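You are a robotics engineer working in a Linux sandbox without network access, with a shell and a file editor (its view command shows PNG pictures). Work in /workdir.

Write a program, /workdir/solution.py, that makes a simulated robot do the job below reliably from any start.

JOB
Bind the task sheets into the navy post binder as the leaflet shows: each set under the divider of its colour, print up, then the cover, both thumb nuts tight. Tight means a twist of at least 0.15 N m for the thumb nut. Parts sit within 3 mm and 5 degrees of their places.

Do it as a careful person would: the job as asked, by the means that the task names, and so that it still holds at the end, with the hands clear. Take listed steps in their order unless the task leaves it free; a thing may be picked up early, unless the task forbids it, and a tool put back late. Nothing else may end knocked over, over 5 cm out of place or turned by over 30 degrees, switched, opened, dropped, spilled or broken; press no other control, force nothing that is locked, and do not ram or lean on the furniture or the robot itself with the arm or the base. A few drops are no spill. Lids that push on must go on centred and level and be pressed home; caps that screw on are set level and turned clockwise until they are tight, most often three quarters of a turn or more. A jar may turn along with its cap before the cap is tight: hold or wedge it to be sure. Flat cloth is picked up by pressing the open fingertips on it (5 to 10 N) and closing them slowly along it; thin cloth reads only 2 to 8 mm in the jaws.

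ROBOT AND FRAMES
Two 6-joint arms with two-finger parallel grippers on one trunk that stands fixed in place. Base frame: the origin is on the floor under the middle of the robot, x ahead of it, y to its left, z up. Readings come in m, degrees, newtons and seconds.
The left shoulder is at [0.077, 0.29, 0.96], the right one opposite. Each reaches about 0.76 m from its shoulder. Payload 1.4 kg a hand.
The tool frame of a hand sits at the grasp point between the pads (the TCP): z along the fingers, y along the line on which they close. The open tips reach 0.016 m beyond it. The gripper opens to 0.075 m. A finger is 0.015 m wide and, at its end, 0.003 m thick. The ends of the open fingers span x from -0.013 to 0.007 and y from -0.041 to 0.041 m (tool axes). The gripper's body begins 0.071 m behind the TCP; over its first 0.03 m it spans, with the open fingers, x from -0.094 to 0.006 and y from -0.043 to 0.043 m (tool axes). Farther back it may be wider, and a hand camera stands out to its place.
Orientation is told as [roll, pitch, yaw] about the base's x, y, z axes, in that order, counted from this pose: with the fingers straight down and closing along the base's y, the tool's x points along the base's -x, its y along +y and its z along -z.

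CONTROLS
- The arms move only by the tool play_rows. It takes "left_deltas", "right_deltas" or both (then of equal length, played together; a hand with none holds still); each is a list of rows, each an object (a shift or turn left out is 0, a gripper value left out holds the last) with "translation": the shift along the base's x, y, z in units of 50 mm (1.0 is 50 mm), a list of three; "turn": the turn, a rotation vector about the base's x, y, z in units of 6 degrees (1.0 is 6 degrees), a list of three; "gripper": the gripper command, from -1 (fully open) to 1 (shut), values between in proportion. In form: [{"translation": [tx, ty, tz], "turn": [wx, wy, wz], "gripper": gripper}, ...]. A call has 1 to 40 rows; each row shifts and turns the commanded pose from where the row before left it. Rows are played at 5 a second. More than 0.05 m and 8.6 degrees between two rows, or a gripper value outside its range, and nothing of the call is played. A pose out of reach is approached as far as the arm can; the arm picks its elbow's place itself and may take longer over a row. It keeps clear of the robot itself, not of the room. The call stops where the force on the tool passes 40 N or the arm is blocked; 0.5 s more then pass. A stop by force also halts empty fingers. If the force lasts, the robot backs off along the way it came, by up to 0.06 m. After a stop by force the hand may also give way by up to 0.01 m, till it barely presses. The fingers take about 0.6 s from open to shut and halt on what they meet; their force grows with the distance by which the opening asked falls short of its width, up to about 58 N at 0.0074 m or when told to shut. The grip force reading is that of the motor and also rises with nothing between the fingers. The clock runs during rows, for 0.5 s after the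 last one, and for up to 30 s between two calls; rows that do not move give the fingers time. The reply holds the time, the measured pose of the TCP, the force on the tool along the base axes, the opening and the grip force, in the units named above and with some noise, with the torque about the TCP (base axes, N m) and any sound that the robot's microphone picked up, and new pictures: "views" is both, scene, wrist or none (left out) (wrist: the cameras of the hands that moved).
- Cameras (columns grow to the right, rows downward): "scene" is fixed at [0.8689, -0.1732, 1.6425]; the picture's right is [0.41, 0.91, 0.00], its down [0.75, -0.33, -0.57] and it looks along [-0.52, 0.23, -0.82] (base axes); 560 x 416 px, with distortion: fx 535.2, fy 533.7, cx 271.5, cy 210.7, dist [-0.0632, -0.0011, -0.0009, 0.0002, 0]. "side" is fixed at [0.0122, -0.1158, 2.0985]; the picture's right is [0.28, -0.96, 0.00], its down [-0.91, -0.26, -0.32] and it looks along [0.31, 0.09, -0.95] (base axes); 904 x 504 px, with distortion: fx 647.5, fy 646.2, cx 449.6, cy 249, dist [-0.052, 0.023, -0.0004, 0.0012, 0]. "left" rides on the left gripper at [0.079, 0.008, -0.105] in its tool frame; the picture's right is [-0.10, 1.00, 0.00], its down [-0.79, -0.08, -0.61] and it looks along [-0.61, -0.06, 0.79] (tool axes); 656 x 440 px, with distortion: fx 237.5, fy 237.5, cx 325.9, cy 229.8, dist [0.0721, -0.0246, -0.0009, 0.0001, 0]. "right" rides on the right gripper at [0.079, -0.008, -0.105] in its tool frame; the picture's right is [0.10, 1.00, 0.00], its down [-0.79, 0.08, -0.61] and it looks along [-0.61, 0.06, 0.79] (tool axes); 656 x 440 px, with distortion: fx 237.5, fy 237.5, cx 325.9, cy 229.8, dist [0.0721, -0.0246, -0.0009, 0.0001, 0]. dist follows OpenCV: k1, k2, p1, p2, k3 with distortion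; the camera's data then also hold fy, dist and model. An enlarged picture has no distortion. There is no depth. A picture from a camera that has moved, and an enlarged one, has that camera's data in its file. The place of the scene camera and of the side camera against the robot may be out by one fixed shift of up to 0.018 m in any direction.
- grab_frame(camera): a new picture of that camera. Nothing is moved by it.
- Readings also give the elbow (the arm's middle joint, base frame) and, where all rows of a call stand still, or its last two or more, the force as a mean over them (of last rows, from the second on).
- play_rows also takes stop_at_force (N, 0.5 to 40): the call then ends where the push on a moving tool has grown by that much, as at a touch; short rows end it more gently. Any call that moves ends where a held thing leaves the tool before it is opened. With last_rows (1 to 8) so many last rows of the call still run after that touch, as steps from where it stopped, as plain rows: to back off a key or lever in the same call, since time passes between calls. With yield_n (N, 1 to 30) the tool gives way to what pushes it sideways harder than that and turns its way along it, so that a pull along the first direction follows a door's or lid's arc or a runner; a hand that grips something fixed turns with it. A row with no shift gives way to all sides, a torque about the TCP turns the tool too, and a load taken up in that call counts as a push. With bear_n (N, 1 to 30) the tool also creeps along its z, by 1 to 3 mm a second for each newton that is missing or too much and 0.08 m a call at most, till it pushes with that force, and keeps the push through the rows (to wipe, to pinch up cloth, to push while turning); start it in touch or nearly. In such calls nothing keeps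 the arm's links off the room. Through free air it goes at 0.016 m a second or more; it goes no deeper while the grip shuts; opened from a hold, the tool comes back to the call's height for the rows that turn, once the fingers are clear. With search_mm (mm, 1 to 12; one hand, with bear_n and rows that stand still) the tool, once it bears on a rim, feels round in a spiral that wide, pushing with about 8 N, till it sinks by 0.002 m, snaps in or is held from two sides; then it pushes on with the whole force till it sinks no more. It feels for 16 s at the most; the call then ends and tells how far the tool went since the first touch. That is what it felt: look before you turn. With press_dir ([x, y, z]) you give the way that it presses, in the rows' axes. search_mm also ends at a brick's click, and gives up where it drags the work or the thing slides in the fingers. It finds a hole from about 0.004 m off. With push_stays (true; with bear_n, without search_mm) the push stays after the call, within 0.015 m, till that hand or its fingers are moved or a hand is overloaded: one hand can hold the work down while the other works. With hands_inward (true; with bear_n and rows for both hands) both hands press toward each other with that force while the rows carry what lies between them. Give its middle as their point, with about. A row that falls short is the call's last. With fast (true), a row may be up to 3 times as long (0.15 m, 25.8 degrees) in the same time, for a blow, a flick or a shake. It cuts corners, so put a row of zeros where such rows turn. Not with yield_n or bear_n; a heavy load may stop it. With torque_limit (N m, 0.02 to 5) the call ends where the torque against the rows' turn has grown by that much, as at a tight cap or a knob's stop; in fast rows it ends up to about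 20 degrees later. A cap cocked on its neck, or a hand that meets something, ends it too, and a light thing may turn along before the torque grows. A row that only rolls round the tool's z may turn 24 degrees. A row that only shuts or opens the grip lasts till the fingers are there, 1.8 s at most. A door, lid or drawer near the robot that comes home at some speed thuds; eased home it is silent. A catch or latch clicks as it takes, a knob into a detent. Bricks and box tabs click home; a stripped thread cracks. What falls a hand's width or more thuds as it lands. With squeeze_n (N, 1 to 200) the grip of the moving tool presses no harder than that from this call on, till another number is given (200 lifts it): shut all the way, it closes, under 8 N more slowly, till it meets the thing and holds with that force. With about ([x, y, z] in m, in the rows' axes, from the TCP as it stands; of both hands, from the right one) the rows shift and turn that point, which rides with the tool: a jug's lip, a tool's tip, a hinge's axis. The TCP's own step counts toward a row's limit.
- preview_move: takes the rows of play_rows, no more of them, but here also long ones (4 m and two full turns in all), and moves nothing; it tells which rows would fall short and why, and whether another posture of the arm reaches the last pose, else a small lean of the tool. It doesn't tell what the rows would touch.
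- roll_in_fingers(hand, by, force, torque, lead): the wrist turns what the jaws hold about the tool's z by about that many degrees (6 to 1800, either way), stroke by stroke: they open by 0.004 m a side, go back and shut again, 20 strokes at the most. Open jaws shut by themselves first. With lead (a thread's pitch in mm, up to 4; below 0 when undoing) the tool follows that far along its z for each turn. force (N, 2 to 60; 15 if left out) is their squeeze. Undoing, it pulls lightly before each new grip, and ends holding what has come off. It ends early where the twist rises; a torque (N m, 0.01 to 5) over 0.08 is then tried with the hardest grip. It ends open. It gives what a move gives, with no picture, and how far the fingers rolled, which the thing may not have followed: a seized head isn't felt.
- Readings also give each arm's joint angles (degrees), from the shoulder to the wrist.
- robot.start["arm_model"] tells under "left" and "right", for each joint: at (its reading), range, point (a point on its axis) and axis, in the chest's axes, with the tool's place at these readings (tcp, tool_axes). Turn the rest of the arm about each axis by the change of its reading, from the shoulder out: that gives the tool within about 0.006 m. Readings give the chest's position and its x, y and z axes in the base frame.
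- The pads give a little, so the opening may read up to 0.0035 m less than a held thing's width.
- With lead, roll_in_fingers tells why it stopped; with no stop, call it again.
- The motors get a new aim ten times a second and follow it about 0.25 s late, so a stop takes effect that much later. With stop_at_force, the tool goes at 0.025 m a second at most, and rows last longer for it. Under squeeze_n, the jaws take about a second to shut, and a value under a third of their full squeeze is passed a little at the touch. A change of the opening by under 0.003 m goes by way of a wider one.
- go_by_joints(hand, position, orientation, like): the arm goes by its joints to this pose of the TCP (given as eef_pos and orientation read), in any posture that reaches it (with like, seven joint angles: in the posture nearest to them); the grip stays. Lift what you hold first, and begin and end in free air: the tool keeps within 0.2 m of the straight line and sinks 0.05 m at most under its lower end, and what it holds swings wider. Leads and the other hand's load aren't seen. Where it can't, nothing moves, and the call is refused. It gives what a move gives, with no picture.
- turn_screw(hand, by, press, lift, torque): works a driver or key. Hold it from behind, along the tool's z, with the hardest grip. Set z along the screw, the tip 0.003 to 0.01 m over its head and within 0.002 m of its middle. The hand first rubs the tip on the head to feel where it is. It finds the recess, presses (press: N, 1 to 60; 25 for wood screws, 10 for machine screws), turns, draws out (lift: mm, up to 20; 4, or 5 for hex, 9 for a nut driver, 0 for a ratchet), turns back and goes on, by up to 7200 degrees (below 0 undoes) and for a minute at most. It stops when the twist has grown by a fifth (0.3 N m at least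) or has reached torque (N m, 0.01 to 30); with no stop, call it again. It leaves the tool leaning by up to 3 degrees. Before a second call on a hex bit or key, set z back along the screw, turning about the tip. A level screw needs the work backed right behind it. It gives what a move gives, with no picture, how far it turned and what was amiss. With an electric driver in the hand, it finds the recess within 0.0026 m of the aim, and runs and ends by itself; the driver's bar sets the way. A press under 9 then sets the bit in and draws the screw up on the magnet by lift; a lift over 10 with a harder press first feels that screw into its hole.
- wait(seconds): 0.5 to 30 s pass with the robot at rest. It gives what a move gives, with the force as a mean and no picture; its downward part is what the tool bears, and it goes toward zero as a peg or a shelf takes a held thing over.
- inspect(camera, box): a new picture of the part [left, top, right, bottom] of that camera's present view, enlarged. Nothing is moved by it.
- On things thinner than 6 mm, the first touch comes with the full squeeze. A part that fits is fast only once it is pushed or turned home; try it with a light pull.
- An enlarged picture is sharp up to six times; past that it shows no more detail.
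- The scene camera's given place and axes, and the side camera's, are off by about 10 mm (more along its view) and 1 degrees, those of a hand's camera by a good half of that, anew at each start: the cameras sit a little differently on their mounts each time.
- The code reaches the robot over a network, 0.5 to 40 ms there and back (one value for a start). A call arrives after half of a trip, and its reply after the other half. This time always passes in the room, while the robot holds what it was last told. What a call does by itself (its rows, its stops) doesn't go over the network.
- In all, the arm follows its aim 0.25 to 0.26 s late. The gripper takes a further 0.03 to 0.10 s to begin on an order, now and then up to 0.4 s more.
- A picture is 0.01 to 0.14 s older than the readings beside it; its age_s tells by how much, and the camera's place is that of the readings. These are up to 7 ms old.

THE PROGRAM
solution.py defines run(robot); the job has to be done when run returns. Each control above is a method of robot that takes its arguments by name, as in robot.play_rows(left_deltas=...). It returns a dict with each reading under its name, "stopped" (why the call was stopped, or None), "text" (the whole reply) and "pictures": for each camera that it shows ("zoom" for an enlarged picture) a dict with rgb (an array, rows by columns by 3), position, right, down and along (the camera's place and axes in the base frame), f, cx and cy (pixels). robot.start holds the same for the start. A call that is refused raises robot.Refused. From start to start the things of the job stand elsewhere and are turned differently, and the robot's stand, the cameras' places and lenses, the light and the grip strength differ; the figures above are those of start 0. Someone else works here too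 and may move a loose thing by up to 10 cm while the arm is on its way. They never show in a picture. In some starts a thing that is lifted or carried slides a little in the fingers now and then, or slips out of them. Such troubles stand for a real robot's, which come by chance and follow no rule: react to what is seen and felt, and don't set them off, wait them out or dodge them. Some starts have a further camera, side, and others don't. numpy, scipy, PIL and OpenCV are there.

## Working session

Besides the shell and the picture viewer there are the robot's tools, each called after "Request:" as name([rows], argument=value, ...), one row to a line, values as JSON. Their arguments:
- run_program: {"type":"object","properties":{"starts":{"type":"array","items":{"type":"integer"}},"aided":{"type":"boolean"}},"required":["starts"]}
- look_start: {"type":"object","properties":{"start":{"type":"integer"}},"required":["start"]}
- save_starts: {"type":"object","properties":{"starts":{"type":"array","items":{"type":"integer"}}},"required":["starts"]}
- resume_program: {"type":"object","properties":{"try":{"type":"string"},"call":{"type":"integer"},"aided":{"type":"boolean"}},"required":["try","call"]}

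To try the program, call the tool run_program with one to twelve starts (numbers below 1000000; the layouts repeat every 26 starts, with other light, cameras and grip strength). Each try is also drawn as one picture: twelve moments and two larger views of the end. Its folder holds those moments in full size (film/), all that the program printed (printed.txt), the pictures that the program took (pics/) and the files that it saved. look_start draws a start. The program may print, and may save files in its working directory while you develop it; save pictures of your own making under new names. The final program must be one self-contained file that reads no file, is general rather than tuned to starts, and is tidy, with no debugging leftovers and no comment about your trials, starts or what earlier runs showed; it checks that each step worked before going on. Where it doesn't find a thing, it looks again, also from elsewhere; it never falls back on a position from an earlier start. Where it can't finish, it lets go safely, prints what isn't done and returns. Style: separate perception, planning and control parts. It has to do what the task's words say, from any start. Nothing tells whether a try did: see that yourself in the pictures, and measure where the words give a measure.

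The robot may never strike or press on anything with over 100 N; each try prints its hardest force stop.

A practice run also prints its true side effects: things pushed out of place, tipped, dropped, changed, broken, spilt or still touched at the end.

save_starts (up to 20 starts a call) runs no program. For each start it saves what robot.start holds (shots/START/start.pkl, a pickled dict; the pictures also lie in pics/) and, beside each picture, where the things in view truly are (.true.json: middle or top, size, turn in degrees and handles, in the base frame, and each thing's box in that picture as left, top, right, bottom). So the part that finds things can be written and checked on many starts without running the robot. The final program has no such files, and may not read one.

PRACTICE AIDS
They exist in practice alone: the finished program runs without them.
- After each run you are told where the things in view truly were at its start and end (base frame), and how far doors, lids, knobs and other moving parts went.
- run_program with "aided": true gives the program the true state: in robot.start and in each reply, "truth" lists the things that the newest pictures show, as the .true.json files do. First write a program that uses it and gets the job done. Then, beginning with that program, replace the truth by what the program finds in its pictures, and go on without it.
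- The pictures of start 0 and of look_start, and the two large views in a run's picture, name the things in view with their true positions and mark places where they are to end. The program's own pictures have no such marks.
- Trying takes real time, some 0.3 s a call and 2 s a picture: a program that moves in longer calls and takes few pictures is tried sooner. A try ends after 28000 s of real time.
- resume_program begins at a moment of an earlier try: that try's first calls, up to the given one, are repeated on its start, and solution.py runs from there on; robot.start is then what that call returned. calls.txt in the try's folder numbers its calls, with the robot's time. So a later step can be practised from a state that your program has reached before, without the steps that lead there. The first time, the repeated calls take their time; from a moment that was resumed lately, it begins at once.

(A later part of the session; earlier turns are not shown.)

```bash
cd /workdir/dev; sed -n 1,330p src/70_job.py
```

```text
# =============================================================================================
# The job
# =============================================================================================

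REST = {"left": upright(0.32, 0.60, 1.03, tilt=30 * DEG), "right": upright(0.30, -0.44, 1.03, tilt=30 * DEG)}
TIGHTENING = 0.23   # N m at which a stroke ends; the job asks for 0.15


class Job:
    def __init__(self, robot):
        self.scene = Scene(robot.start)
        self.belief = self.scene.belief
        self.eyes = Eyes(robot, self.scene)
        self.hands = {name: Hand(robot, self.scene, name) for name in HANDS}
        self.left, self.right = self.hands["left"], self.hands["right"]
        self.tight = set()    # posts whose nut is tight

    def do(self):
        self.persist(self.survey)
        for sheet in SHEETS:
            self.persist(self.bind_sheet, sheet, tries=6)
        self.rest(self.right)
        for post in (1, 0):
            self.persist(self.fasten, post, tries=6)
        self.persist(self.fasten, 1)

    def persist(self, step, *arguments, tries=3):
        for left in reversed(range(tries)):
            try:
                return step(*arguments)
            except Trouble as trouble:
                if not left:
                    raise
                print(f"Trying again: {trouble}.")
                self.back_off()

    def back_off(self):
        for hand in self.hands.values():
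            if hand.room().clearance(hand.room().here) < TRANSIT_CLEARANCE:
                if not self.scene.held[hand.name]:
                    hand.open(hand.opening + 0.012)
                with suppress(Trouble):
                    hand.rise(0.04)

    def undone(self):
        return ([f"the {sheet.name} is not bound" for sheet in SHEETS[self.scene.bound:]]
                + [f"the nut of post {post + 1} is not tight" for post in (0, 1) if post not in self.tight])

    def finish(self):
        for hand in self.hands.values():
            for step in (self.let_go, lambda hand: hand.rise(0.05), self.rest):
                with suppress(Trouble, self.eyes.robot.Refused):
                    step(hand)

    def let_go(self, hand):
        """Put what a hand carries down on the desk."""
        name = self.scene.held[hand.name]
        if name in self.scene.nuts:
            self.set_down_nut(hand)
        elif name:
            pose = laying_pose(self.scene, hand.name)
            hand.go_to(shift(0, 0, 0.04) @ pose)
            hand.slide(pose, speed=0.04)
            hand.open(SHEET_OPENING)
            self.belief.hang(name, None, spread(0.02, 10 * DEG))
            hand.slide(shift(*-0.05 * unit(pose[:3, 2] * [1, 1, 0])) @ pose, speed=0.04)

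    # ----- looking -----

    def rest(self, hand):
        if np.linalg.norm((hand.pose - REST[hand.name])[:3, 3]) > 0.02:
            hand.go_to(REST[hand.name])

    def look_at(self, hand, point, **options):
        """Bring a hand's camera to bear on a point, and tell if that could be done."""
        for joints in itertools.islice(viewpoints(self.scene, hand.name, point, **options), 3):
            try:
                path = hand.room().route(joints)
            except Trouble:
                continue
            hand.travel(joints, path)
            return True
        return False

    def find(self, hand, name):
        """Look for the sorter or the binder: from here, where the fixed cameras see it, then along the desk."""
        see = self.eyes.find_sorter if name == "sorter" else self.eyes.find_binder
        if see(hand.name):
            return
        side = 1 if hand is self.left else -1
        for yaw, y in ((0, 0.2), (30, 0.4), (-30, 0.0), (15, 0.3)):
            hint = self.eyes.hint(name)
            point = np.array([0.42, side * y, DESK_Z]) if hint is None else hint
            if self.look_at(hand, point, distance=0.34, yaws=(yaw, yaw / 2, 0, -yaw)) and see(hand.name):
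                return
        raise Trouble(f"the {name} is not to be found")

    def see_binder(self, *details):
        """Measure the binder with the left camera; if it is not where it was, find it and return False."""
        if self.eyes.binder("left", self.eyes.look("left", *details)):
            return True
        self.find(self.left, "binder")
        return False

    def survey(self):
        scene, eyes = self.scene, self.eyes
        for hand in HANDS:
            eyes.fingers(hand)
        self.find(self.left, "sorter")
        scene.clutter = scene.pose("sorter")[1, 3] + 0.04
        self.find(self.left, "binder")
        spans = []
        for yaw in (-40, 40):
            self.look_at(self.left, (scene.pose("binder") @ PLATE_MIDDLE)[:3, 3], yaws=(yaw, yaw / 2, 0))
            pictures = eyes.look("left", eyes.round_posts(0.02))
            if not eyes.binder("left", pictures):
                raise Trouble("the binder is not where it was")
            eyes.sorter("left", pictures[:1])
            spans.append(eyes.desk("left", pictures[0]))
            fronts, backs = ([span[i] for span in spans if span[i] is not None] for i in (0, 1))
            scene.front = max(fronts, default=scene.pose("sorter")[0, 3] + SORTER_BASE[0][0] - 0.03)
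            scene.back = min(backs, default=scene.pose("sorter")[0, 3] + SORTER_BASE[1][0] + 0.03)
            list(eyes.find_nuts("left", pictures[0], tries=2))
        eyes.fingers("left")
        for yaw in (0, 40):
            self.look_at(self.right, scene.pose("sorter")[:3, 3] + [0, -0.05, 0.1], yaws=(yaw, yaw / 2, 0))
            if not eyes.sorter("right", eyes.look("right")):
                self.find(self.right, "sorter")
        eyes.fingers("right")

    # ----- the binder -----

    def turn_binder(self):
        """Take the binder by a post and slide it to where the right hand can lay sheets into it."""
        hand, scene = self.left, self.scene
        if scene.held["right"]:
            self.right.travel(waiting_pose(scene))
        else:
            self.rest(self.right)
        way = binder_way(scene)
        while way:
            grasp, steps = post_stroke(scene, way)
            if grasp is None:
                raise Trouble("the binder's posts are out of reach")
            hand.open(POST_OPENING)
            hand.go_to(shift(0, 0, 0.07) @ scene.pose("binder") @ grasp)
            for height in (0.035, 0.0):
                if not self.see_binder():
                    return
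                hand.slide(shift(0, 0, height) @ scene.pose("binder") @ grasp)
            hand.settle(scene.pose("binder") @ grasp, within=1 * MM)
            if not hand.shut(2 * MM, 6.5 * MM):
                hand.open(POST_OPENING)
                hand.rise(0.07)
                self.find(hand, "binder")
                raise Trouble("the fingers missed the post")
            held = inverse(PLATE_MIDDLE) @ grasp
            stopped = hand.try_slide(*[shift(0, 0, 1.5 * MM) @ middle @ held for middle in way[:steps]], speed=0.1)
            binder = hand.pose @ inverse(grasp)
            self.belief.place("binder", on_desk(*binder[:2, 3], yaw_of(binder)), lying(0.008, 6 * DEG))
            hand.open(POST_OPENING)
            hand.rise(0.07)
            self.look_at(hand, (scene.pose("binder") @ PLATE_MIDDLE)[:3, 3])
            if not self.see_binder() or stopped:
                return
            way = way[steps:]

    def watch_posts(self):
        """See to it that the binder suits the right hand and that the left camera looks at its posts."""
        scene = self.scene
        for _ in range(6):
            if not binder_suits(scene):
                self.turn_binder()
                continue
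            posts = move(scene.pose("binder"), [0.02, 0.01, 0.03])
            if np.linalg.norm(move(self.eyes.place_of("left"), 0.3 * GAZE) - posts) < 0.025:
                return
            if self.look_at(self.left, posts, distance=0.3):
                self.see_binder(self.eyes.round_posts())
        raise Trouble("the binder does not get to a place where it can be filled")

    # ----- the sheets -----

    def bind_sheet(self, sheet):
        scene, index = self.scene, SHEETS.index(sheet)
        if scene.bound == index and sheet not in scene.filed and sheet.name not in scene.held.values():
            self.recover_sheet(sheet)
        if sheet in scene.filed:
            self.watch_posts()
            self.take_sheet(sheet)
        if scene.bound == index:
            self.present_sheet(sheet)
            self.thread(sheet)
            self.release_sheet(sheet)
        self.flatten(sheet)

    def take_sheet(self, sheet):
        hand, scene = self.right, self.scene
        grasp = filing_grasp(sheet)
        hand.open(SHEET_OPENING)
        hand.go_to(shift(0, 0, 0.055) @ scene.pose(sheet.name) @ grasp)
        pictures = self.eyes.look("right")
        if not self.eyes.sorter("right", pictures):
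            self.find(hand, "sorter")
            raise Trouble("the sorter is not where it was")
        self.eyes.sheet("right", sheet, pictures, share=0.6)
        hand.slide(shift(0, 0, 0.03) @ scene.pose(sheet.name) @ grasp)
        hand.slide(scene.pose(sheet.name) @ grasp)
        hand.settle(scene.pose(sheet.name) @ grasp, within=1.5 * MM)
        if not hand.shut(sheet.thickness - 1.7 * MM, sheet.thickness + 1.5 * MM):
            scene.filed.remove(sheet)
            raise Trouble(f"the fingers missed the {sheet.name}")
        hand.carry(sheet.name, spread((2 * MM, 2 * MM, 1 * MM), 2 * DEG))
        scene.filed.remove(sheet)
        hand.slide(*sheet_exit(scene, "right"), speed=0.09)

    def present_sheet(self, sheet):
        """Bring the carried sheet under the left camera and see how it sits; if it sits badly, take it anew."""
        hand, scene = self.right, self.scene
        for _ in range(4):
            if scene.held["left"]:
                self.hand_over(sheet, self.left)
            self.watch_posts()
            if grasp_suits(scene, sheet):
                hand.go_to(scene.pose("binder") @ over_posts(0.065, 0.035) @ scene.pose("right", sheet.name))
                pictures = self.see_sheet(sheet, 7 * MM, back=0.035)
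                if not self.eyes.binder("left", pictures):
                    hand.travel(waiting_pose(scene))
                    self.find(self.left, "binder")
                    continue
            if grasp_suits(scene, sheet):
                return
            self.hand_over(sheet, hand)
        raise Trouble(f"the {sheet.name} does not get over the posts")

    def see_sheet(self, sheet, slide=0.7 * MM, back=0.0):
        pictures = self.eyes.look("left", self.eyes.round_posts(back))
        if not self.eyes.carried_sheet("left", sheet, pictures, slide):
            raise Trouble(f"the {sheet.name} is not seen in the hand")
        return pictures

    def hole_miss(self, sheet):
        """Where the lower rims of a sheet's holes are from the posts' tips, in the binder's axes."""
        holes = move(self.scene.pose(sheet.name, "binder"), POSTS - [0, 0, sheet.thickness / 2])
        return holes - POSTS - [0, 0, POST_TOP]

    def steer(self, sheet, height, gain=1.0):
        """Move the carried sheet's holes toward a place so high over the posts' tips."""
        aim = self.scene.pose("binder") @ over_posts(POST_TOP + sheet.thickness / 2 + height)
        self.right.slide(between(self.right.pose, aim @ self.scene.pose("right", sheet.name), gain))

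    def thread(self, sheet):
        """Lower the carried sheet in small steps until both posts are through its holes."""
        self.steer(sheet, 0.010)
        self.see_sheet(sheet)
        pressed = 0
        for _ in range(26):
            miss = self.hole_miss(sheet)
            aside, height = np.linalg.norm(miss[:, :2], axis=1).max(), miss[:, 2].mean()
            if height < -5.5 * MM or pressed > 9:
                break
            sink = height > 4 * MM or aside < 0.9 * MM or height < -2 * MM
            pressed += bool(sink and height < 1.5 * MM)
            self.steer(sheet, height - 3 * MM * sink, gain=0.75)
        self.see_sheet(sheet)
        miss = self.hole_miss(sheet)
        if miss[:, 2].max() > -2.5 * MM or np.abs(miss[:, :2]).max() > 4 * MM:
            self.right.rise(0.012 + 0.003 * pressed)
            self.belief.loosen("binder", spread((3 * MM, 3 * MM, 0), (0, 0, 2 * DEG)))
            raise Trouble(f"the {sheet.name} does not go onto the posts")

    def release_sheet(self, sheet):
        hand, scene = self.right, self.scene
        hand.open(sheet.thickness + 0.008)
        self.belief.place(sheet.name, bound_pose(scene.bound), spread(1 * MM, 1 * DEG), "binder")
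        self.belief.loosen("binder", spread((2 * MM, 2 * MM, 0), (0, 0, 1 * DEG)))
        scene.bound += 1
        hand.slide(shift(*scene.pose("binder")[:3, :3] @ [0.05, 0, 0.004]) @ hand.pose, speed=0.04)
        hand.rise(0.03)

    def flatten(self, sheet):
        """See that the last sheet lies flat on the posts, and press it down if it hangs."""
        scene, place = self.scene, bound_pose(self.scene.bound - 1)
        for attempt in range(4):
            self.watch_posts()
            pictures = self.eyes.look("left", self.eyes.round_posts())
            self.belief.place(sheet.name, place, spread((1 * MM, 1 * MM, 6 * MM), (1 * DEG, 3 * DEG, 1 * DEG)), "binder")
            seen = self.eyes.top_sheet("left", pictures)
            self.eyes.posts("left", pictures) if sheet is SHEETS[-1] else self.eyes.binder("left", pictures)
            miss = move(scene.pose(sheet.name, "binder"), POSTS) - move(place, POSTS)
            if not seen:
                self.find(self.left, "binder")
            elif np.abs(miss[:, :2]).max() < 3 * MM and miss[:, 2].mean() < (3.2 + attempt) * MM:
                return self.belief.place(sheet.name, place, spread((0.5 * MM, 0.5 * MM, 0.3 * MM), 0.2 * DEG), "binder")
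            else:
                self.press_stack()
        raise Trouble(f"the {sheet.name} does not lie flat on the posts")

    def press_stack(self):
        """Press the sheets down between the posts with the left fingertips, and rub them off any ledge."""
        hand, scene = self.left, self.scene
        self.rest(self.right)
        hand.shut()
        binder, room = scene.pose("binder"), hand.room(without=("binder", "desk"))
        spot = move(binder, [0.003, 0.0, stack_top(scene.bound) - 0.003])
        poses = (upright(*spot, yaw * DEG, tilt * DEG) @ shift(0, 0, -TIP_Z) for tilt in (0, 15) for yaw in (0, 30, -30))
        pose = next((pose for pose in poses if room.reach(pose, clearance=0.01) is not None), None)
        if pose is None:
            raise Trouble("the left hand has no room at the posts")
        hand.go_to(shift(0, 0, 0.05) @ pose)
        rub = [shift(*binder[:3, :3] @ [x, y, 0] * 0.007) @ pose for x, y in ((0, 0), (-1, 0), (0, 1), (0, -1), (1, 0))]
        hand.slide(*rub, pose, speed=0.03)
        hand.rise(0.05)
        hand.open(NUT_OPENING)
        self.belief.loosen("binder", spread((4 * MM, 4 * MM, 0), (0, 0, 3 * DEG)))

    # ----- a sheet that has slid or fallen -----

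    def recover_sheet(self, sheet):
        """Find a sheet that has fallen. Unless it is back in its slot or on the posts, get it into a hand."""
        scene = self.scene
        for _ in range(5):
            self.find_sheet(sheet)
            if sheet in scene.filed:
                return
            if is_threaded(scene, sheet):
                scene.fallen, scene.bound = [], scene.bound + 1
                return
            if pick := edge_pick(scene, sheet):
                return self.lift_sheet(sheet, pick)
```

```bash
cd /workdir/dev; sed -n 331,660p src/70_job.py; cat src/60_ctl.py
```

```text
            self.prop_sheet(sheet)
        raise Trouble(f"the {sheet.name} cannot be picked up")

    def find_sheet(self, sheet):
        """Look for a sheet where it was last, where the fixed cameras see it, then along the desk."""
        scene, eyes = self.scene, self.eyes
        last = (scene.pose(sheet.name) @ sheet.middle)[:3, 3]
        for hand in self.hands.values():
            hand.open(max(hand.opening, SHEET_OPENING))
        scene.fallen = []
        self.rest(self.right)
        if abs(move(inverse(scene.pose("sorter")), last)[1] - sheet.slot) < 0.03 and self.in_slot(sheet):
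            return
        self.rest(self.left)
        for yaw, y in ((0, None), (-30, None), (30, None), (0, 0.35), (-30, 0.1), (0, -0.25)):
            point = eyes.hint(sheet.name) if y is None else np.array([(scene.front + scene.back) / 2, y, DESK_Z])
            point = np.r_[last[:2], DESK_Z] if point is None else point
            hand = self.left if point[1] > scene.pose("sorter")[1, 3] - 0.05 else self.right
            self.rest(self.hands[OTHER[hand.name]])
            if self.look_at(hand, point, distance=0.32, yaws=(yaw, yaw - 25, yaw + 25, yaw - 50, yaw + 50)):
                if eyes.find_fallen(hand.name, sheet):
                    return
        if not self.in_slot(sheet):
            raise Trouble(f"the {sheet.name} is not to be found")

    def in_slot(self, sheet):
        """See whether a sheet has dropped back into its slot."""
        scene, last = self.scene, self.scene.pose(sheet.name)
        self.belief.place(sheet.name, sheet.in_sorter, IN_SLOT + spread((2 * MM, 0.02, 2 * MM), 2 * DEG), "sorter")
        scene.filed.append(sheet)
        self.look_at(self.right, move(scene.pose(sheet.name), [0.1, 0, 0]))
        if self.eyes.sheet("right", sheet, self.eyes.look("right"), share=0.7):
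            return True
        scene.filed.remove(sheet)
        self.belief.place(sheet.name, last, spread(0.05, 30 * DEG))
        self.rest(self.right)
        return False

    def prop_sheet(self, sheet):
        """Pinch a sheet that lies flat between a hole and its short edge, and draw its spine onto the posts' tips."""
        hand, scene, eyes = self.left, self.scene, self.eyes
        grasp, steps = pinch_stroke(scene, sheet, prop_way(scene, sheet))
        if grasp is None:
            raise Trouble(f"the {sheet.name} lies out of reach")

        def tool(height):
            return face_up(scene.pose(sheet.name)) @ shift(0, 0, height) @ grasp

        hole = POSTS[int(grasp[1, 3] > 0)]
        self.rest(self.right)
        hand.open(pinch_width(sheet) + 0.007)
        hand.go_to(tool(0.04))
        for height in (0.012, 0.003):
            around = move(face_up(scene.pose(sheet.name)), hole + grid([-0.02, 0.02], [-0.02, 0.02], [0, 0.02]))
            if not eyes.sheet("left", sheet, eyes.look("left", around), share=0.5):
                raise Trouble(f"the {sheet.name} is not where it was")
            hand.slide(tool(height))
        hand.settle(tool(0.002), move(inverse(grasp), hole), within=0.4 * MM, tries=6)
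        hand.slide(tool(-0.005), speed=0.02)
        if not hand.shut(pinch_width(sheet) - 3 * MM, pinch_width(sheet) + 2 * MM, PINCH_SQUEEZE):
            raise Trouble(f"the fingertip missed the hole of the {sheet.name}")
        way = prop_way(scene, sheet)
        hand.try_slide(*[pose @ grasp for pose in way[:steps]], speed=0.05)
        holes = (hand.pose @ inverse(grasp))[:3, 3]
        rests = DESK_Z + POST_TOP + 0.006 if steps >= len(way) else scene.support(holes)
        hand.try_slide(shift(0, 0, rests + sheet.thickness - holes[2]) @ hand.pose, speed=0.03)
        hand.open(FULL_OPENING)
        self.belief.place(sheet.name, hand.pose @ inverse(grasp), spread(0.02, 10 * DEG))
        hand.rise(0.04)

    def take_hold(self, hand, sheet, grasp):
        if not hand.shut(sheet.thickness - 1.7 * MM, sheet.thickness + 1.5 * MM):
            raise Trouble(f"the fingers missed the {sheet.name}")
        self.belief.place(sheet.name, inverse(grasp), spread((4 * MM, 4 * MM, 1 * MM), 2 * DEG), hand.name)
        self.scene.held[hand.name] = sheet.name

    def lift_sheet(self, sheet, pick):
        """Get a finger under an edge of a fallen sheet, hinge the sheet up into the jaws and lift it."""
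        hand, scene = self.hands[pick.hand], self.scene
        self.rest(self.hands[OTHER[pick.hand]])
        hand.open(pick.opening)
        hand.go_to(scene.pose(sheet.name) @ pick.beside)
        self.eyes.sheet(hand.name, sheet, self.eyes.look(hand.name), share=0.6)
        lies = scene.pose(sheet.name)
        hand.settle(lies @ between(pick.beside, pick.under, 0.45), within=1 * MM)
        hand.slide(lies @ pick.under, speed=0.04)
        hand.settle(lies @ pick.under, within=1.5 * MM, tries=2)
        hand.shut(squeeze=20)
        scene.fallen = []
        hand.slide(lies @ pick.raised, speed=0.04)
        self.take_hold(hand, sheet, pick.grasp)
        hand.slide(*sheet_exit(scene, hand.name))

    def hand_over(self, sheet, giver):
        scene, taker = self.scene, self.hands[OTHER[giver.name]]
        pose, grasp = meeting(scene, sheet, giver.name, taker_grasps(sheet, taker.name))
        self.rest(taker)
        taker.open(HANDOVER_OPENING)
        giver.go_to(pose @ scene.pose(giver.name, sheet.name))
        if self.look_at(taker, (scene.pose(sheet.name) @ sheet.middle)[:3, 3], distance=0.25):
            self.eyes.carried_sheet(taker.name, sheet, self.eyes.look(taker.name), 6 * MM)
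        taker.go_to(scene.pose(sheet.name) @ grasp @ shift(0, 0, -0.07))
        taker.slide(scene.pose(sheet.name) @ grasp)
        taker.settle(scene.pose(sheet.name) @ grasp, within=1.5 * MM)
        self.take_hold(taker, sheet, grasp)
        giver.open(HANDOVER_OPENING)
        giver.slide(giver.pose @ shift(0, 0, -0.05))

    # ----- the nuts -----

    def fasten(self, post):
        scene = self.scene
        if post not in scene.screwed:
            name = scene.held["left"] or self.fetch_nut()
            self.seat_nut(name, post)
        self.tight.discard(post)
        self.tighten(post)
        self.tight.add(post)

    def nut_places(self):
        """Where to look for a nut: where one was seen, where the fixed cameras suggest, then along the desk."""
        scene, eyes = self.scene, self.eyes
        yield from sorted((scene.pose(name)[:3, 3] for name in scene.loose_nuts()), key=lambda point: point[0] - point[1])
        for hand in self.hands.values():
            self.rest(hand)
        spots = [spot for camera in eyes.fixed for spot in eyes.nut_spots(camera, eyes.look(camera)[0])]
        yield from (point for score, point in sorted(spots, key=lambda spot: -spot[0])[:3] if score > 0.7)
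        for y in scene.pose("sorter")[1, 3] + np.array([0.17, -0.2, 0.35, 0.0, 0.6]):
            yield np.array([(scene.front + scene.back) / 2, y, DESK_Z])

    def find_nut(self):
        """A loose nut that has just been seen, the hand that is to take it, and its grasp."""
        scene, eyes = self.scene, self.eyes
        for point in self.nut_places():
            for hand in (self.left, self.right)[::1 if point[1] > -0.1 else -1]:
                self.rest(self.hands[OTHER[hand.name]])
                if self.look_at(hand, point, distance=0.25):
                    break
            for name in scene.loose_nuts():
                if np.linalg.norm((scene.pose(name)[:3, 3] - point)[:2]) < 0.03:
                    scene.nuts.remove(name)
            pictures = eyes.look(hand.name)
            eyes.sorter(hand.name, pictures)
            for name in eyes.find_nuts(hand.name, pictures[0], near=point):
                if pick := nut_pick(scene, name):
                    return name, self.hands[pick[0]], pick[1]
        raise Trouble("no loose thumb nut is to be found within reach")

    def fetch_nut(self):
        """Get a nut into the left hand, if need be by way of a place where that hand can take it squarely."""
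        scene = self.scene
        for _ in range(6):
            if scene.held["right"]:
                self.set_down_nut(self.right)
            name, hand, grasp = self.find_nut()
            self.rest(self.hands[OTHER[hand.name]])
            if not self.pick_nut(hand, name, grasp):
                continue
            seen = self.see_held_nut(hand, self.eyes.look(hand.name, self.eyes.round_nut(name)))
            if seen and hand is self.left and fit_to_screw(scene.pose("left", name)):
                return name
            self.set_down_nut(hand)
        raise Trouble("a thumb nut cannot be picked up")

    def pick_nut(self, hand, name, grasp):
        """Returns False if the nut does not lie as was thought."""
        scene, eyes = self.scene, self.eyes
        hand.open(NUT_OPENING)
        hand.go_to(scene.pose(name) @ grasp @ shift(0, 0, -NUT_APPROACH))
        for back in (0.018, 0.0):
            if not eyes.nut(hand.name, name):
                hand.rise(0.03)
                return False
            hand.slide(scene.pose(name) @ grasp @ shift(0, 0, -back))
        hand.settle(scene.pose(name) @ grasp, within=1 * MM)
        if not hand.shut(0.019, 0.026):
            raise Trouble("the fingers missed the thumb nut")
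        self.belief.place(name, inverse(grasp), spread(2 * MM, (4 * DEG, 4 * DEG, 0)), hand.name)
        scene.held[hand.name] = name
        hand.rise(0.04)
        return True

    def see_held_nut(self, hand, pictures):
        name = self.scene.held[hand.name]
        for sigma in (1.0, 4.0):
            self.belief.loosen(name, sigma * spread(1 * MM, (1.5 * DEG, 1.5 * DEG, 0)))
            if self.eyes.nut(hand.name, name, pictures):
                return True
        return False

    def set_down_nut(self, hand):
        scene, name = self.scene, self.scene.held[hand.name]
        place = nut_stop(scene, hand.name, name)
        hand.go_to(shift(0, 0, 0.04) @ place @ scene.pose(hand.name, name))
        self.see_held_nut(hand, self.eyes.look(hand.name))
        hand.slide(shift(0, 0, 0.006) @ place @ scene.pose(hand.name, name))
        hand.slide(shift(0, 0, -0.003) @ place @ scene.pose(hand.name, name), speed=0.03)
        hand.open(NUT_OPENING)
        self.belief.hang(name, None, spread(0.006, (3 * DEG, 3 * DEG, 0)))
        hand.slide(hand.pose @ shift(0, 0, -NUT_APPROACH))

    def nut_miss(self, name, post):
        """Where a nut's foot is from a post's tip, in the binder's axes."""
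        return move(self.scene.pose(name, "binder"), [0, 0, -NUT_HEIGHT / 2]) - POSTS[post] - [0, 0, POST_TOP]

    def seat_nut(self, name, post):
        """Lower the carried nut onto a post and give it a first turn."""
        hand, scene, eyes = self.left, self.scene, self.eyes
        angles = nut_stroke(scene, name, scene.pose("binder") @ nut_on_post(post, 0), scene.pose("left", name), 160 * DEG)

        def tool(height, aside=0.0):
            nut = scene.pose("binder") @ nut_on_post(post, height) @ turn(0, 0, angles[0])
            pose = nut @ scene.pose("left", name)
            return shift(*-aside * unit(pose[:3, 0] * [1, 1, 0])) @ pose

        def seated():
            pictures = eyes.look("left", eyes.round_nut(name))
            self.belief.loosen("binder", spread((1.5 * MM, 1.5 * MM, 0), (0, 0, 1 * DEG)))
            self.belief.loosen("left play", JOINT_PLAY / 2)
            seen = self.see_held_nut(hand, pictures) and eyes.binder("left", pictures)
            miss = self.nut_miss(name, post) if seen else np.ones(3)
            return miss[2] < -1.7 * MM and np.linalg.norm(miss[:2]) < 2 * MM

        hand.go_to(tool(0.04, 0.008))
        for _ in range(4):
            hand.slide(tool(0.022, 0.008))
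            around = grid([-0.018, 0.018], [-0.018, 0.018], [-0.018, 0.032])
            pictures = eyes.look("left", move(scene.pose("binder") @ nut_on_post(post, 0), around))
            if not (self.see_held_nut(hand, pictures) and fit_to_screw(scene.pose("left", name))):
                self.set_down_nut(hand)
                raise Trouble("the thumb nut does not sit well in the hand")
            if not (eyes.binder("left", pictures) and eyes.posts("left", pictures)):
                self.find(hand, "binder")
                raise Trouble("the post is not where it was")
            hand.slide(tool(0.008))
            pressed = 0
            for _ in range(20):
                miss = self.nut_miss(name, post)
                aside, height = np.linalg.norm(miss[:2]), miss[2]
                if height < -2.8 * MM or pressed > 3:
                    break
                sink = height > 4 * MM or aside < 0.7 * MM or height < -1 * MM
                pressed += bool(sink and height < 1 * MM)
                hand.slide(between(hand.pose, tool(height - 3 * MM * sink), 0.75))
            if seated():
                scene.screwed[post] = name
                return self.stroke(post, angles, scene.pose(name)[:3, 3])
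            hand.rise(0.015)
        raise Trouble("the thumb nut does not go onto its post")

    def stroke(self, post, angles, home):
        """Turn the gripped nut about its own axis and let it go. Returns the angle at which it got tight, or None."""
        hand, name = self.left, self.scene.screwed[post]
        axis, start = self.scene.pose(name)[:3, 3], hand.pose
        place = nut_on_post(post, self.nut_miss(name, post)[2])
        drift = np.clip(home - axis, -5 * MM, 5 * MM) * [1, 1, 0]
        poses = [shift(*axis + share * drift) @ turn(0, 0, angle - angles[0]) @ shift(*-axis) @ start
                 for share, angle in zip(np.linspace(0, 1, len(angles)), angles)]
        try:
            stopped = hand.try_slide(*poses[1:], speed=0.3, torque_limit=TIGHTENING)
        finally:
            self.belief.place(name, place, spread((0.3 * MM, 0.3 * MM, 1 * MM), (1 * DEG, 1 * DEG, 0)), "binder")
            self.belief.loosen("binder", spread((3 * MM, 3 * MM, 0), (0, 0, 5 * DEG)))
            hand.open(STROKE_OPENING)
        if stopped and "torque" not in stopped:
            raise Trouble(f"the left hand was {stopped}")
        return (np.pi / 4 - yaw_of(hand.pose @ inverse(start))) % (2 * np.pi) - np.pi / 4 if stopped else None

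    def tighten(self, post):
        """Turn a nut stroke by stroke until it is down on the cover and stops a fresh stroke at once."""
        hand, scene = self.left, self.scene
        name = scene.screwed[post]
        home = scene.pose(name)[:3, 3]
        hand.open(STROKE_OPENING)

        def tool(angle):
            return shift(*scene.pose(name)[:3, 3]) @ nut_grasp(angle, STROKE_TILT)

        for _ in range(24):
            angles = nut_stroke(scene, name, shift(*scene.pose(name)[:3, 3]), nut_grasp(0, STROKE_TILT), 200 * DEG)
            angle = np.mean(angles) + wrap(yaw_of(hand.pose @ FINGERS_DOWN) - np.mean(angles))
            if np.linalg.norm((hand.pose - tool(angle))[:3, 3]) < 0.015:
                hand.slide(*map(tool, np.linspace(angle, angles[0], 12)[1:]), speed=0.3)
            else:
                hand.rise(0.03)
                hand.go_to(shift(0, 0, 0.035) @ tool(angles[0]))
                self.see_screwed_nut(post)
                hand.slide(tool(angles[0]))
            self.see_screwed_nut(post)
            hand.settle(tool(angles[0]), within=1.2 * MM)
            if not hand.shut(0.019, 0.026):
                raise Trouble("the fingers missed the thumb nut")
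            turned = self.stroke(post, angles, home)
            if turned is not None and turned < 35 * DEG:
                self.see_screwed_nut(post)
                if self.nut_miss(name, post)[2] + POST_TOP - stack_top(scene.bound) > 2.5 * MM:
                    raise Trouble("the thumb nut sticks above the cover")
                return hand.rise(0.05)
        raise Trouble("the thumb nut does not get tight")

    def see_screwed_nut(self, post):
        scene, name = self.scene, self.scene.screwed[post]
        pictures = self.eyes.look("left")
        if not self.eyes.binder("left", pictures):
            self.left.rise(0.05)
            self.find(self.left, "binder")
            raise Trouble("the binder is not where it was")
        if not (self.eyes.nut("left", name, pictures) or self.eyes.nut("left", name)):
            del scene.screwed[post]
            self.belief.hang(name, None, spread(0.01, 10 * DEG))
            raise Trouble("the thumb nut is not on its post")


def run(robot):
    job = Job(robot)
    try:
        job.do()
    except (Trouble, robot.Refused) as trouble:
        print(f"Stopped: {trouble}.")
    job.finish()
    print("Not done: " + "; ".join(job.undone()) + "." if job.undone() else "The binder is complete.")
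# =============================================================================================
# Control
# =============================================================================================

ROW_SHIFT, ROW_TURN = 0.05, 6 * DEG     # the units of play_rows
LONGEST_LEAD = 0.03                     # of the command over an arm that is free to follow


def to_rows(poses):
    return [{"translation": ((b[:3, 3] - a[:3, 3]) / ROW_SHIFT).tolist(),
             "turn": (Rotation.from_matrix(b[:3, :3] @ a[:3, :3].T).as_rotvec() / ROW_TURN).tolist()}
            for a, b in zip(poses, poses[1:])]


class Hand:
    """Moves one arm to where the belief says it truly has to be."""

    def __init__(self, robot, scene, name):
        self.robot, self.scene, self.name = robot, scene, name
        self.belief, self.arm = scene.belief, scene.belief.arms[name]
        self.command = self.belief.joints[name].copy()   # the pose last commanded, as joint angles

    @property
    def pose(self):
        return self.belief.pose(self.name)

    @property
    def opening(self):
        return self.belief.opening[self.name]

    def room(self, **options):
        return Room(self.scene, self.name, **options)

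    def play(self, rows, **options):
        """Returns why the rows were stopped, or None."""
        reply = self.robot.play_rows(**{f"{self.name}_deltas": rows}, **options)
        self.belief.take_readings(reply)
        if reply["stopped"]:
            self.rebase()
            load = self.scene.held[self.name]
            if load and "left the tool" in reply["stopped"]:
                self.scene.held[self.name] = None
                self.belief.hang(load, None, spread(0.05, 30 * DEG))
                raise Slipped(f"the {load} slipped out of the fingers")
        return reply["stopped"]

    def rebase(self):
        self.command = self.belief.joints[self.name].copy()

    def follow(self, path, speed, keep_corners=False, **options):
        """Play a way in true joint angles, keeping the command's present lead. Returns why it stopped, or None."""
        motors = np.array([self.belief.joints[self.name]] + [self.belief.motor_joints(self.name, at) for at in path])
        poses = self.arm.forward(motors)
        steps = np.array([to_step(inverse(a) @ b) for a, b in zip(poses, poses[1:])])
        counts = 1e-6 + np.max([np.linalg.norm(steps[:, :3], axis=1) / (speed / 5),
                                np.linalg.norm(steps[:, 3:], axis=1) / (7.5 * DEG),
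                                np.abs(np.diff(motors, axis=0)).max(1) / (speed * 25 * DEG)], 0)
        marks = np.r_[0, np.cumsum(np.ceil(counts) if keep_corners else counts)]
        samples = np.linspace(0, marks[-1], int(np.ceil(marks[-1])) + 1)
        commands = self.command - motors[0] + np.array([np.interp(samples, marks, joint) for joint in motors.T]).T
        rows = to_rows(self.arm.forward(commands))
        self.command = commands[-1]
        for first in range(0, len(rows), 40):
            stopped = self.play(rows[first:first + 40], **options)
            if stopped:
                return stopped
        return self.unwind()

    def unwind(self):
        """If the arm has been held up far short of its command, take the command back to it, and say so."""
        reached, command = self.arm.forward(np.array([self.belief.joints[self.name], self.command]))
        if np.linalg.norm((reached - command)[:3, 3]) < LONGEST_LEAD:
            return None
        self.play(to_rows([between(command, reached, share) for share in np.linspace(0, 1, 9)]))
        self.rebase()
        return "held up"

    def travel(self, goal, path=None):
        """Go through free air to true joint angles."""
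        stopped = self.follow((self.room().route(goal) if path is None else path)[1:], 0.18, keep_corners=True)
        if stopped or np.linalg.norm(self.pose[:3, 3] - self.arm.forward(goal)[:3, 3]) > 0.02:
            raise Trouble(f"the {self.name} arm did not get through: {stopped or 'it fell short'}")

    def go_to(self, pose):
        joints = self.room().reach(pose)
        if joints is None:
            raise Trouble(f"a pose is out of the {self.name} arm's reach")
        self.travel(joints)

    def try_slide(self, *poses, speed=0.06, **options):
        """Go straight through tool poses. Returns why it was stopped, or None."""
        room = self.room(alone=True)
        room.margin = np.full(6, 0.5 * DEG)
        path = room.line([self.pose, *poses], room.here)
        if path is None:
            raise Trouble(f"a pose is out of the {self.name} arm's reach")
        return self.follow(path[1:], speed, **options)

    def slide(self, *poses, speed=0.06):
        stopped = self.try_slide(*poses, speed=speed)
        if stopped:
            raise Trouble(f"the {self.name} hand was {stopped}")

    def rise(self, height):
        """Go straight up, as far toward that height as the arm reaches."""
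        for share in (1.0, 0.6, 0.3):
            if self.room(alone=True).reach(shift(0, 0, share * height) @ self.pose) is not None:
                return self.slide(shift(0, 0, share * height) @ self.pose, speed=0.08)

    def settle(self, pose, point=(0.0, 0.0, TIP_Z), within=0.5 * MM, tries=4):
        """Work off the lag of the joints until a point of the tool is where the pose puts it."""
        for _ in range(tries):
            miss = np.linalg.norm(move(self.pose, point) - move(pose, point))
            if miss < within and np.linalg.norm(to_step(inverse(pose) @ self.pose)[3:]) < 0.6 * DEG:
                return
            self.slide(pose)

    def open(self, opening):
        self.scene.held[self.name] = None
        if abs(self.opening - opening) > 1.5 * MM:
            self.play([{"gripper": float(np.clip(1 - 2 * opening / FULL_OPENING, -1, 1))}])

    def shut(self, thinnest=-1.0, thickest=1.0, squeeze=200):
        """Grip, as hard as the hand can unless told otherwise, and tell if what is between the fingers is that thick."""
        self.play([{"gripper": 1.0}], squeeze_n=squeeze)
        return thinnest < self.opening < thickest

    def carry(self, name, sigmas):
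        self.belief.hang(name, self.name, sigmas)
        self.scene.held[self.name] = name
```

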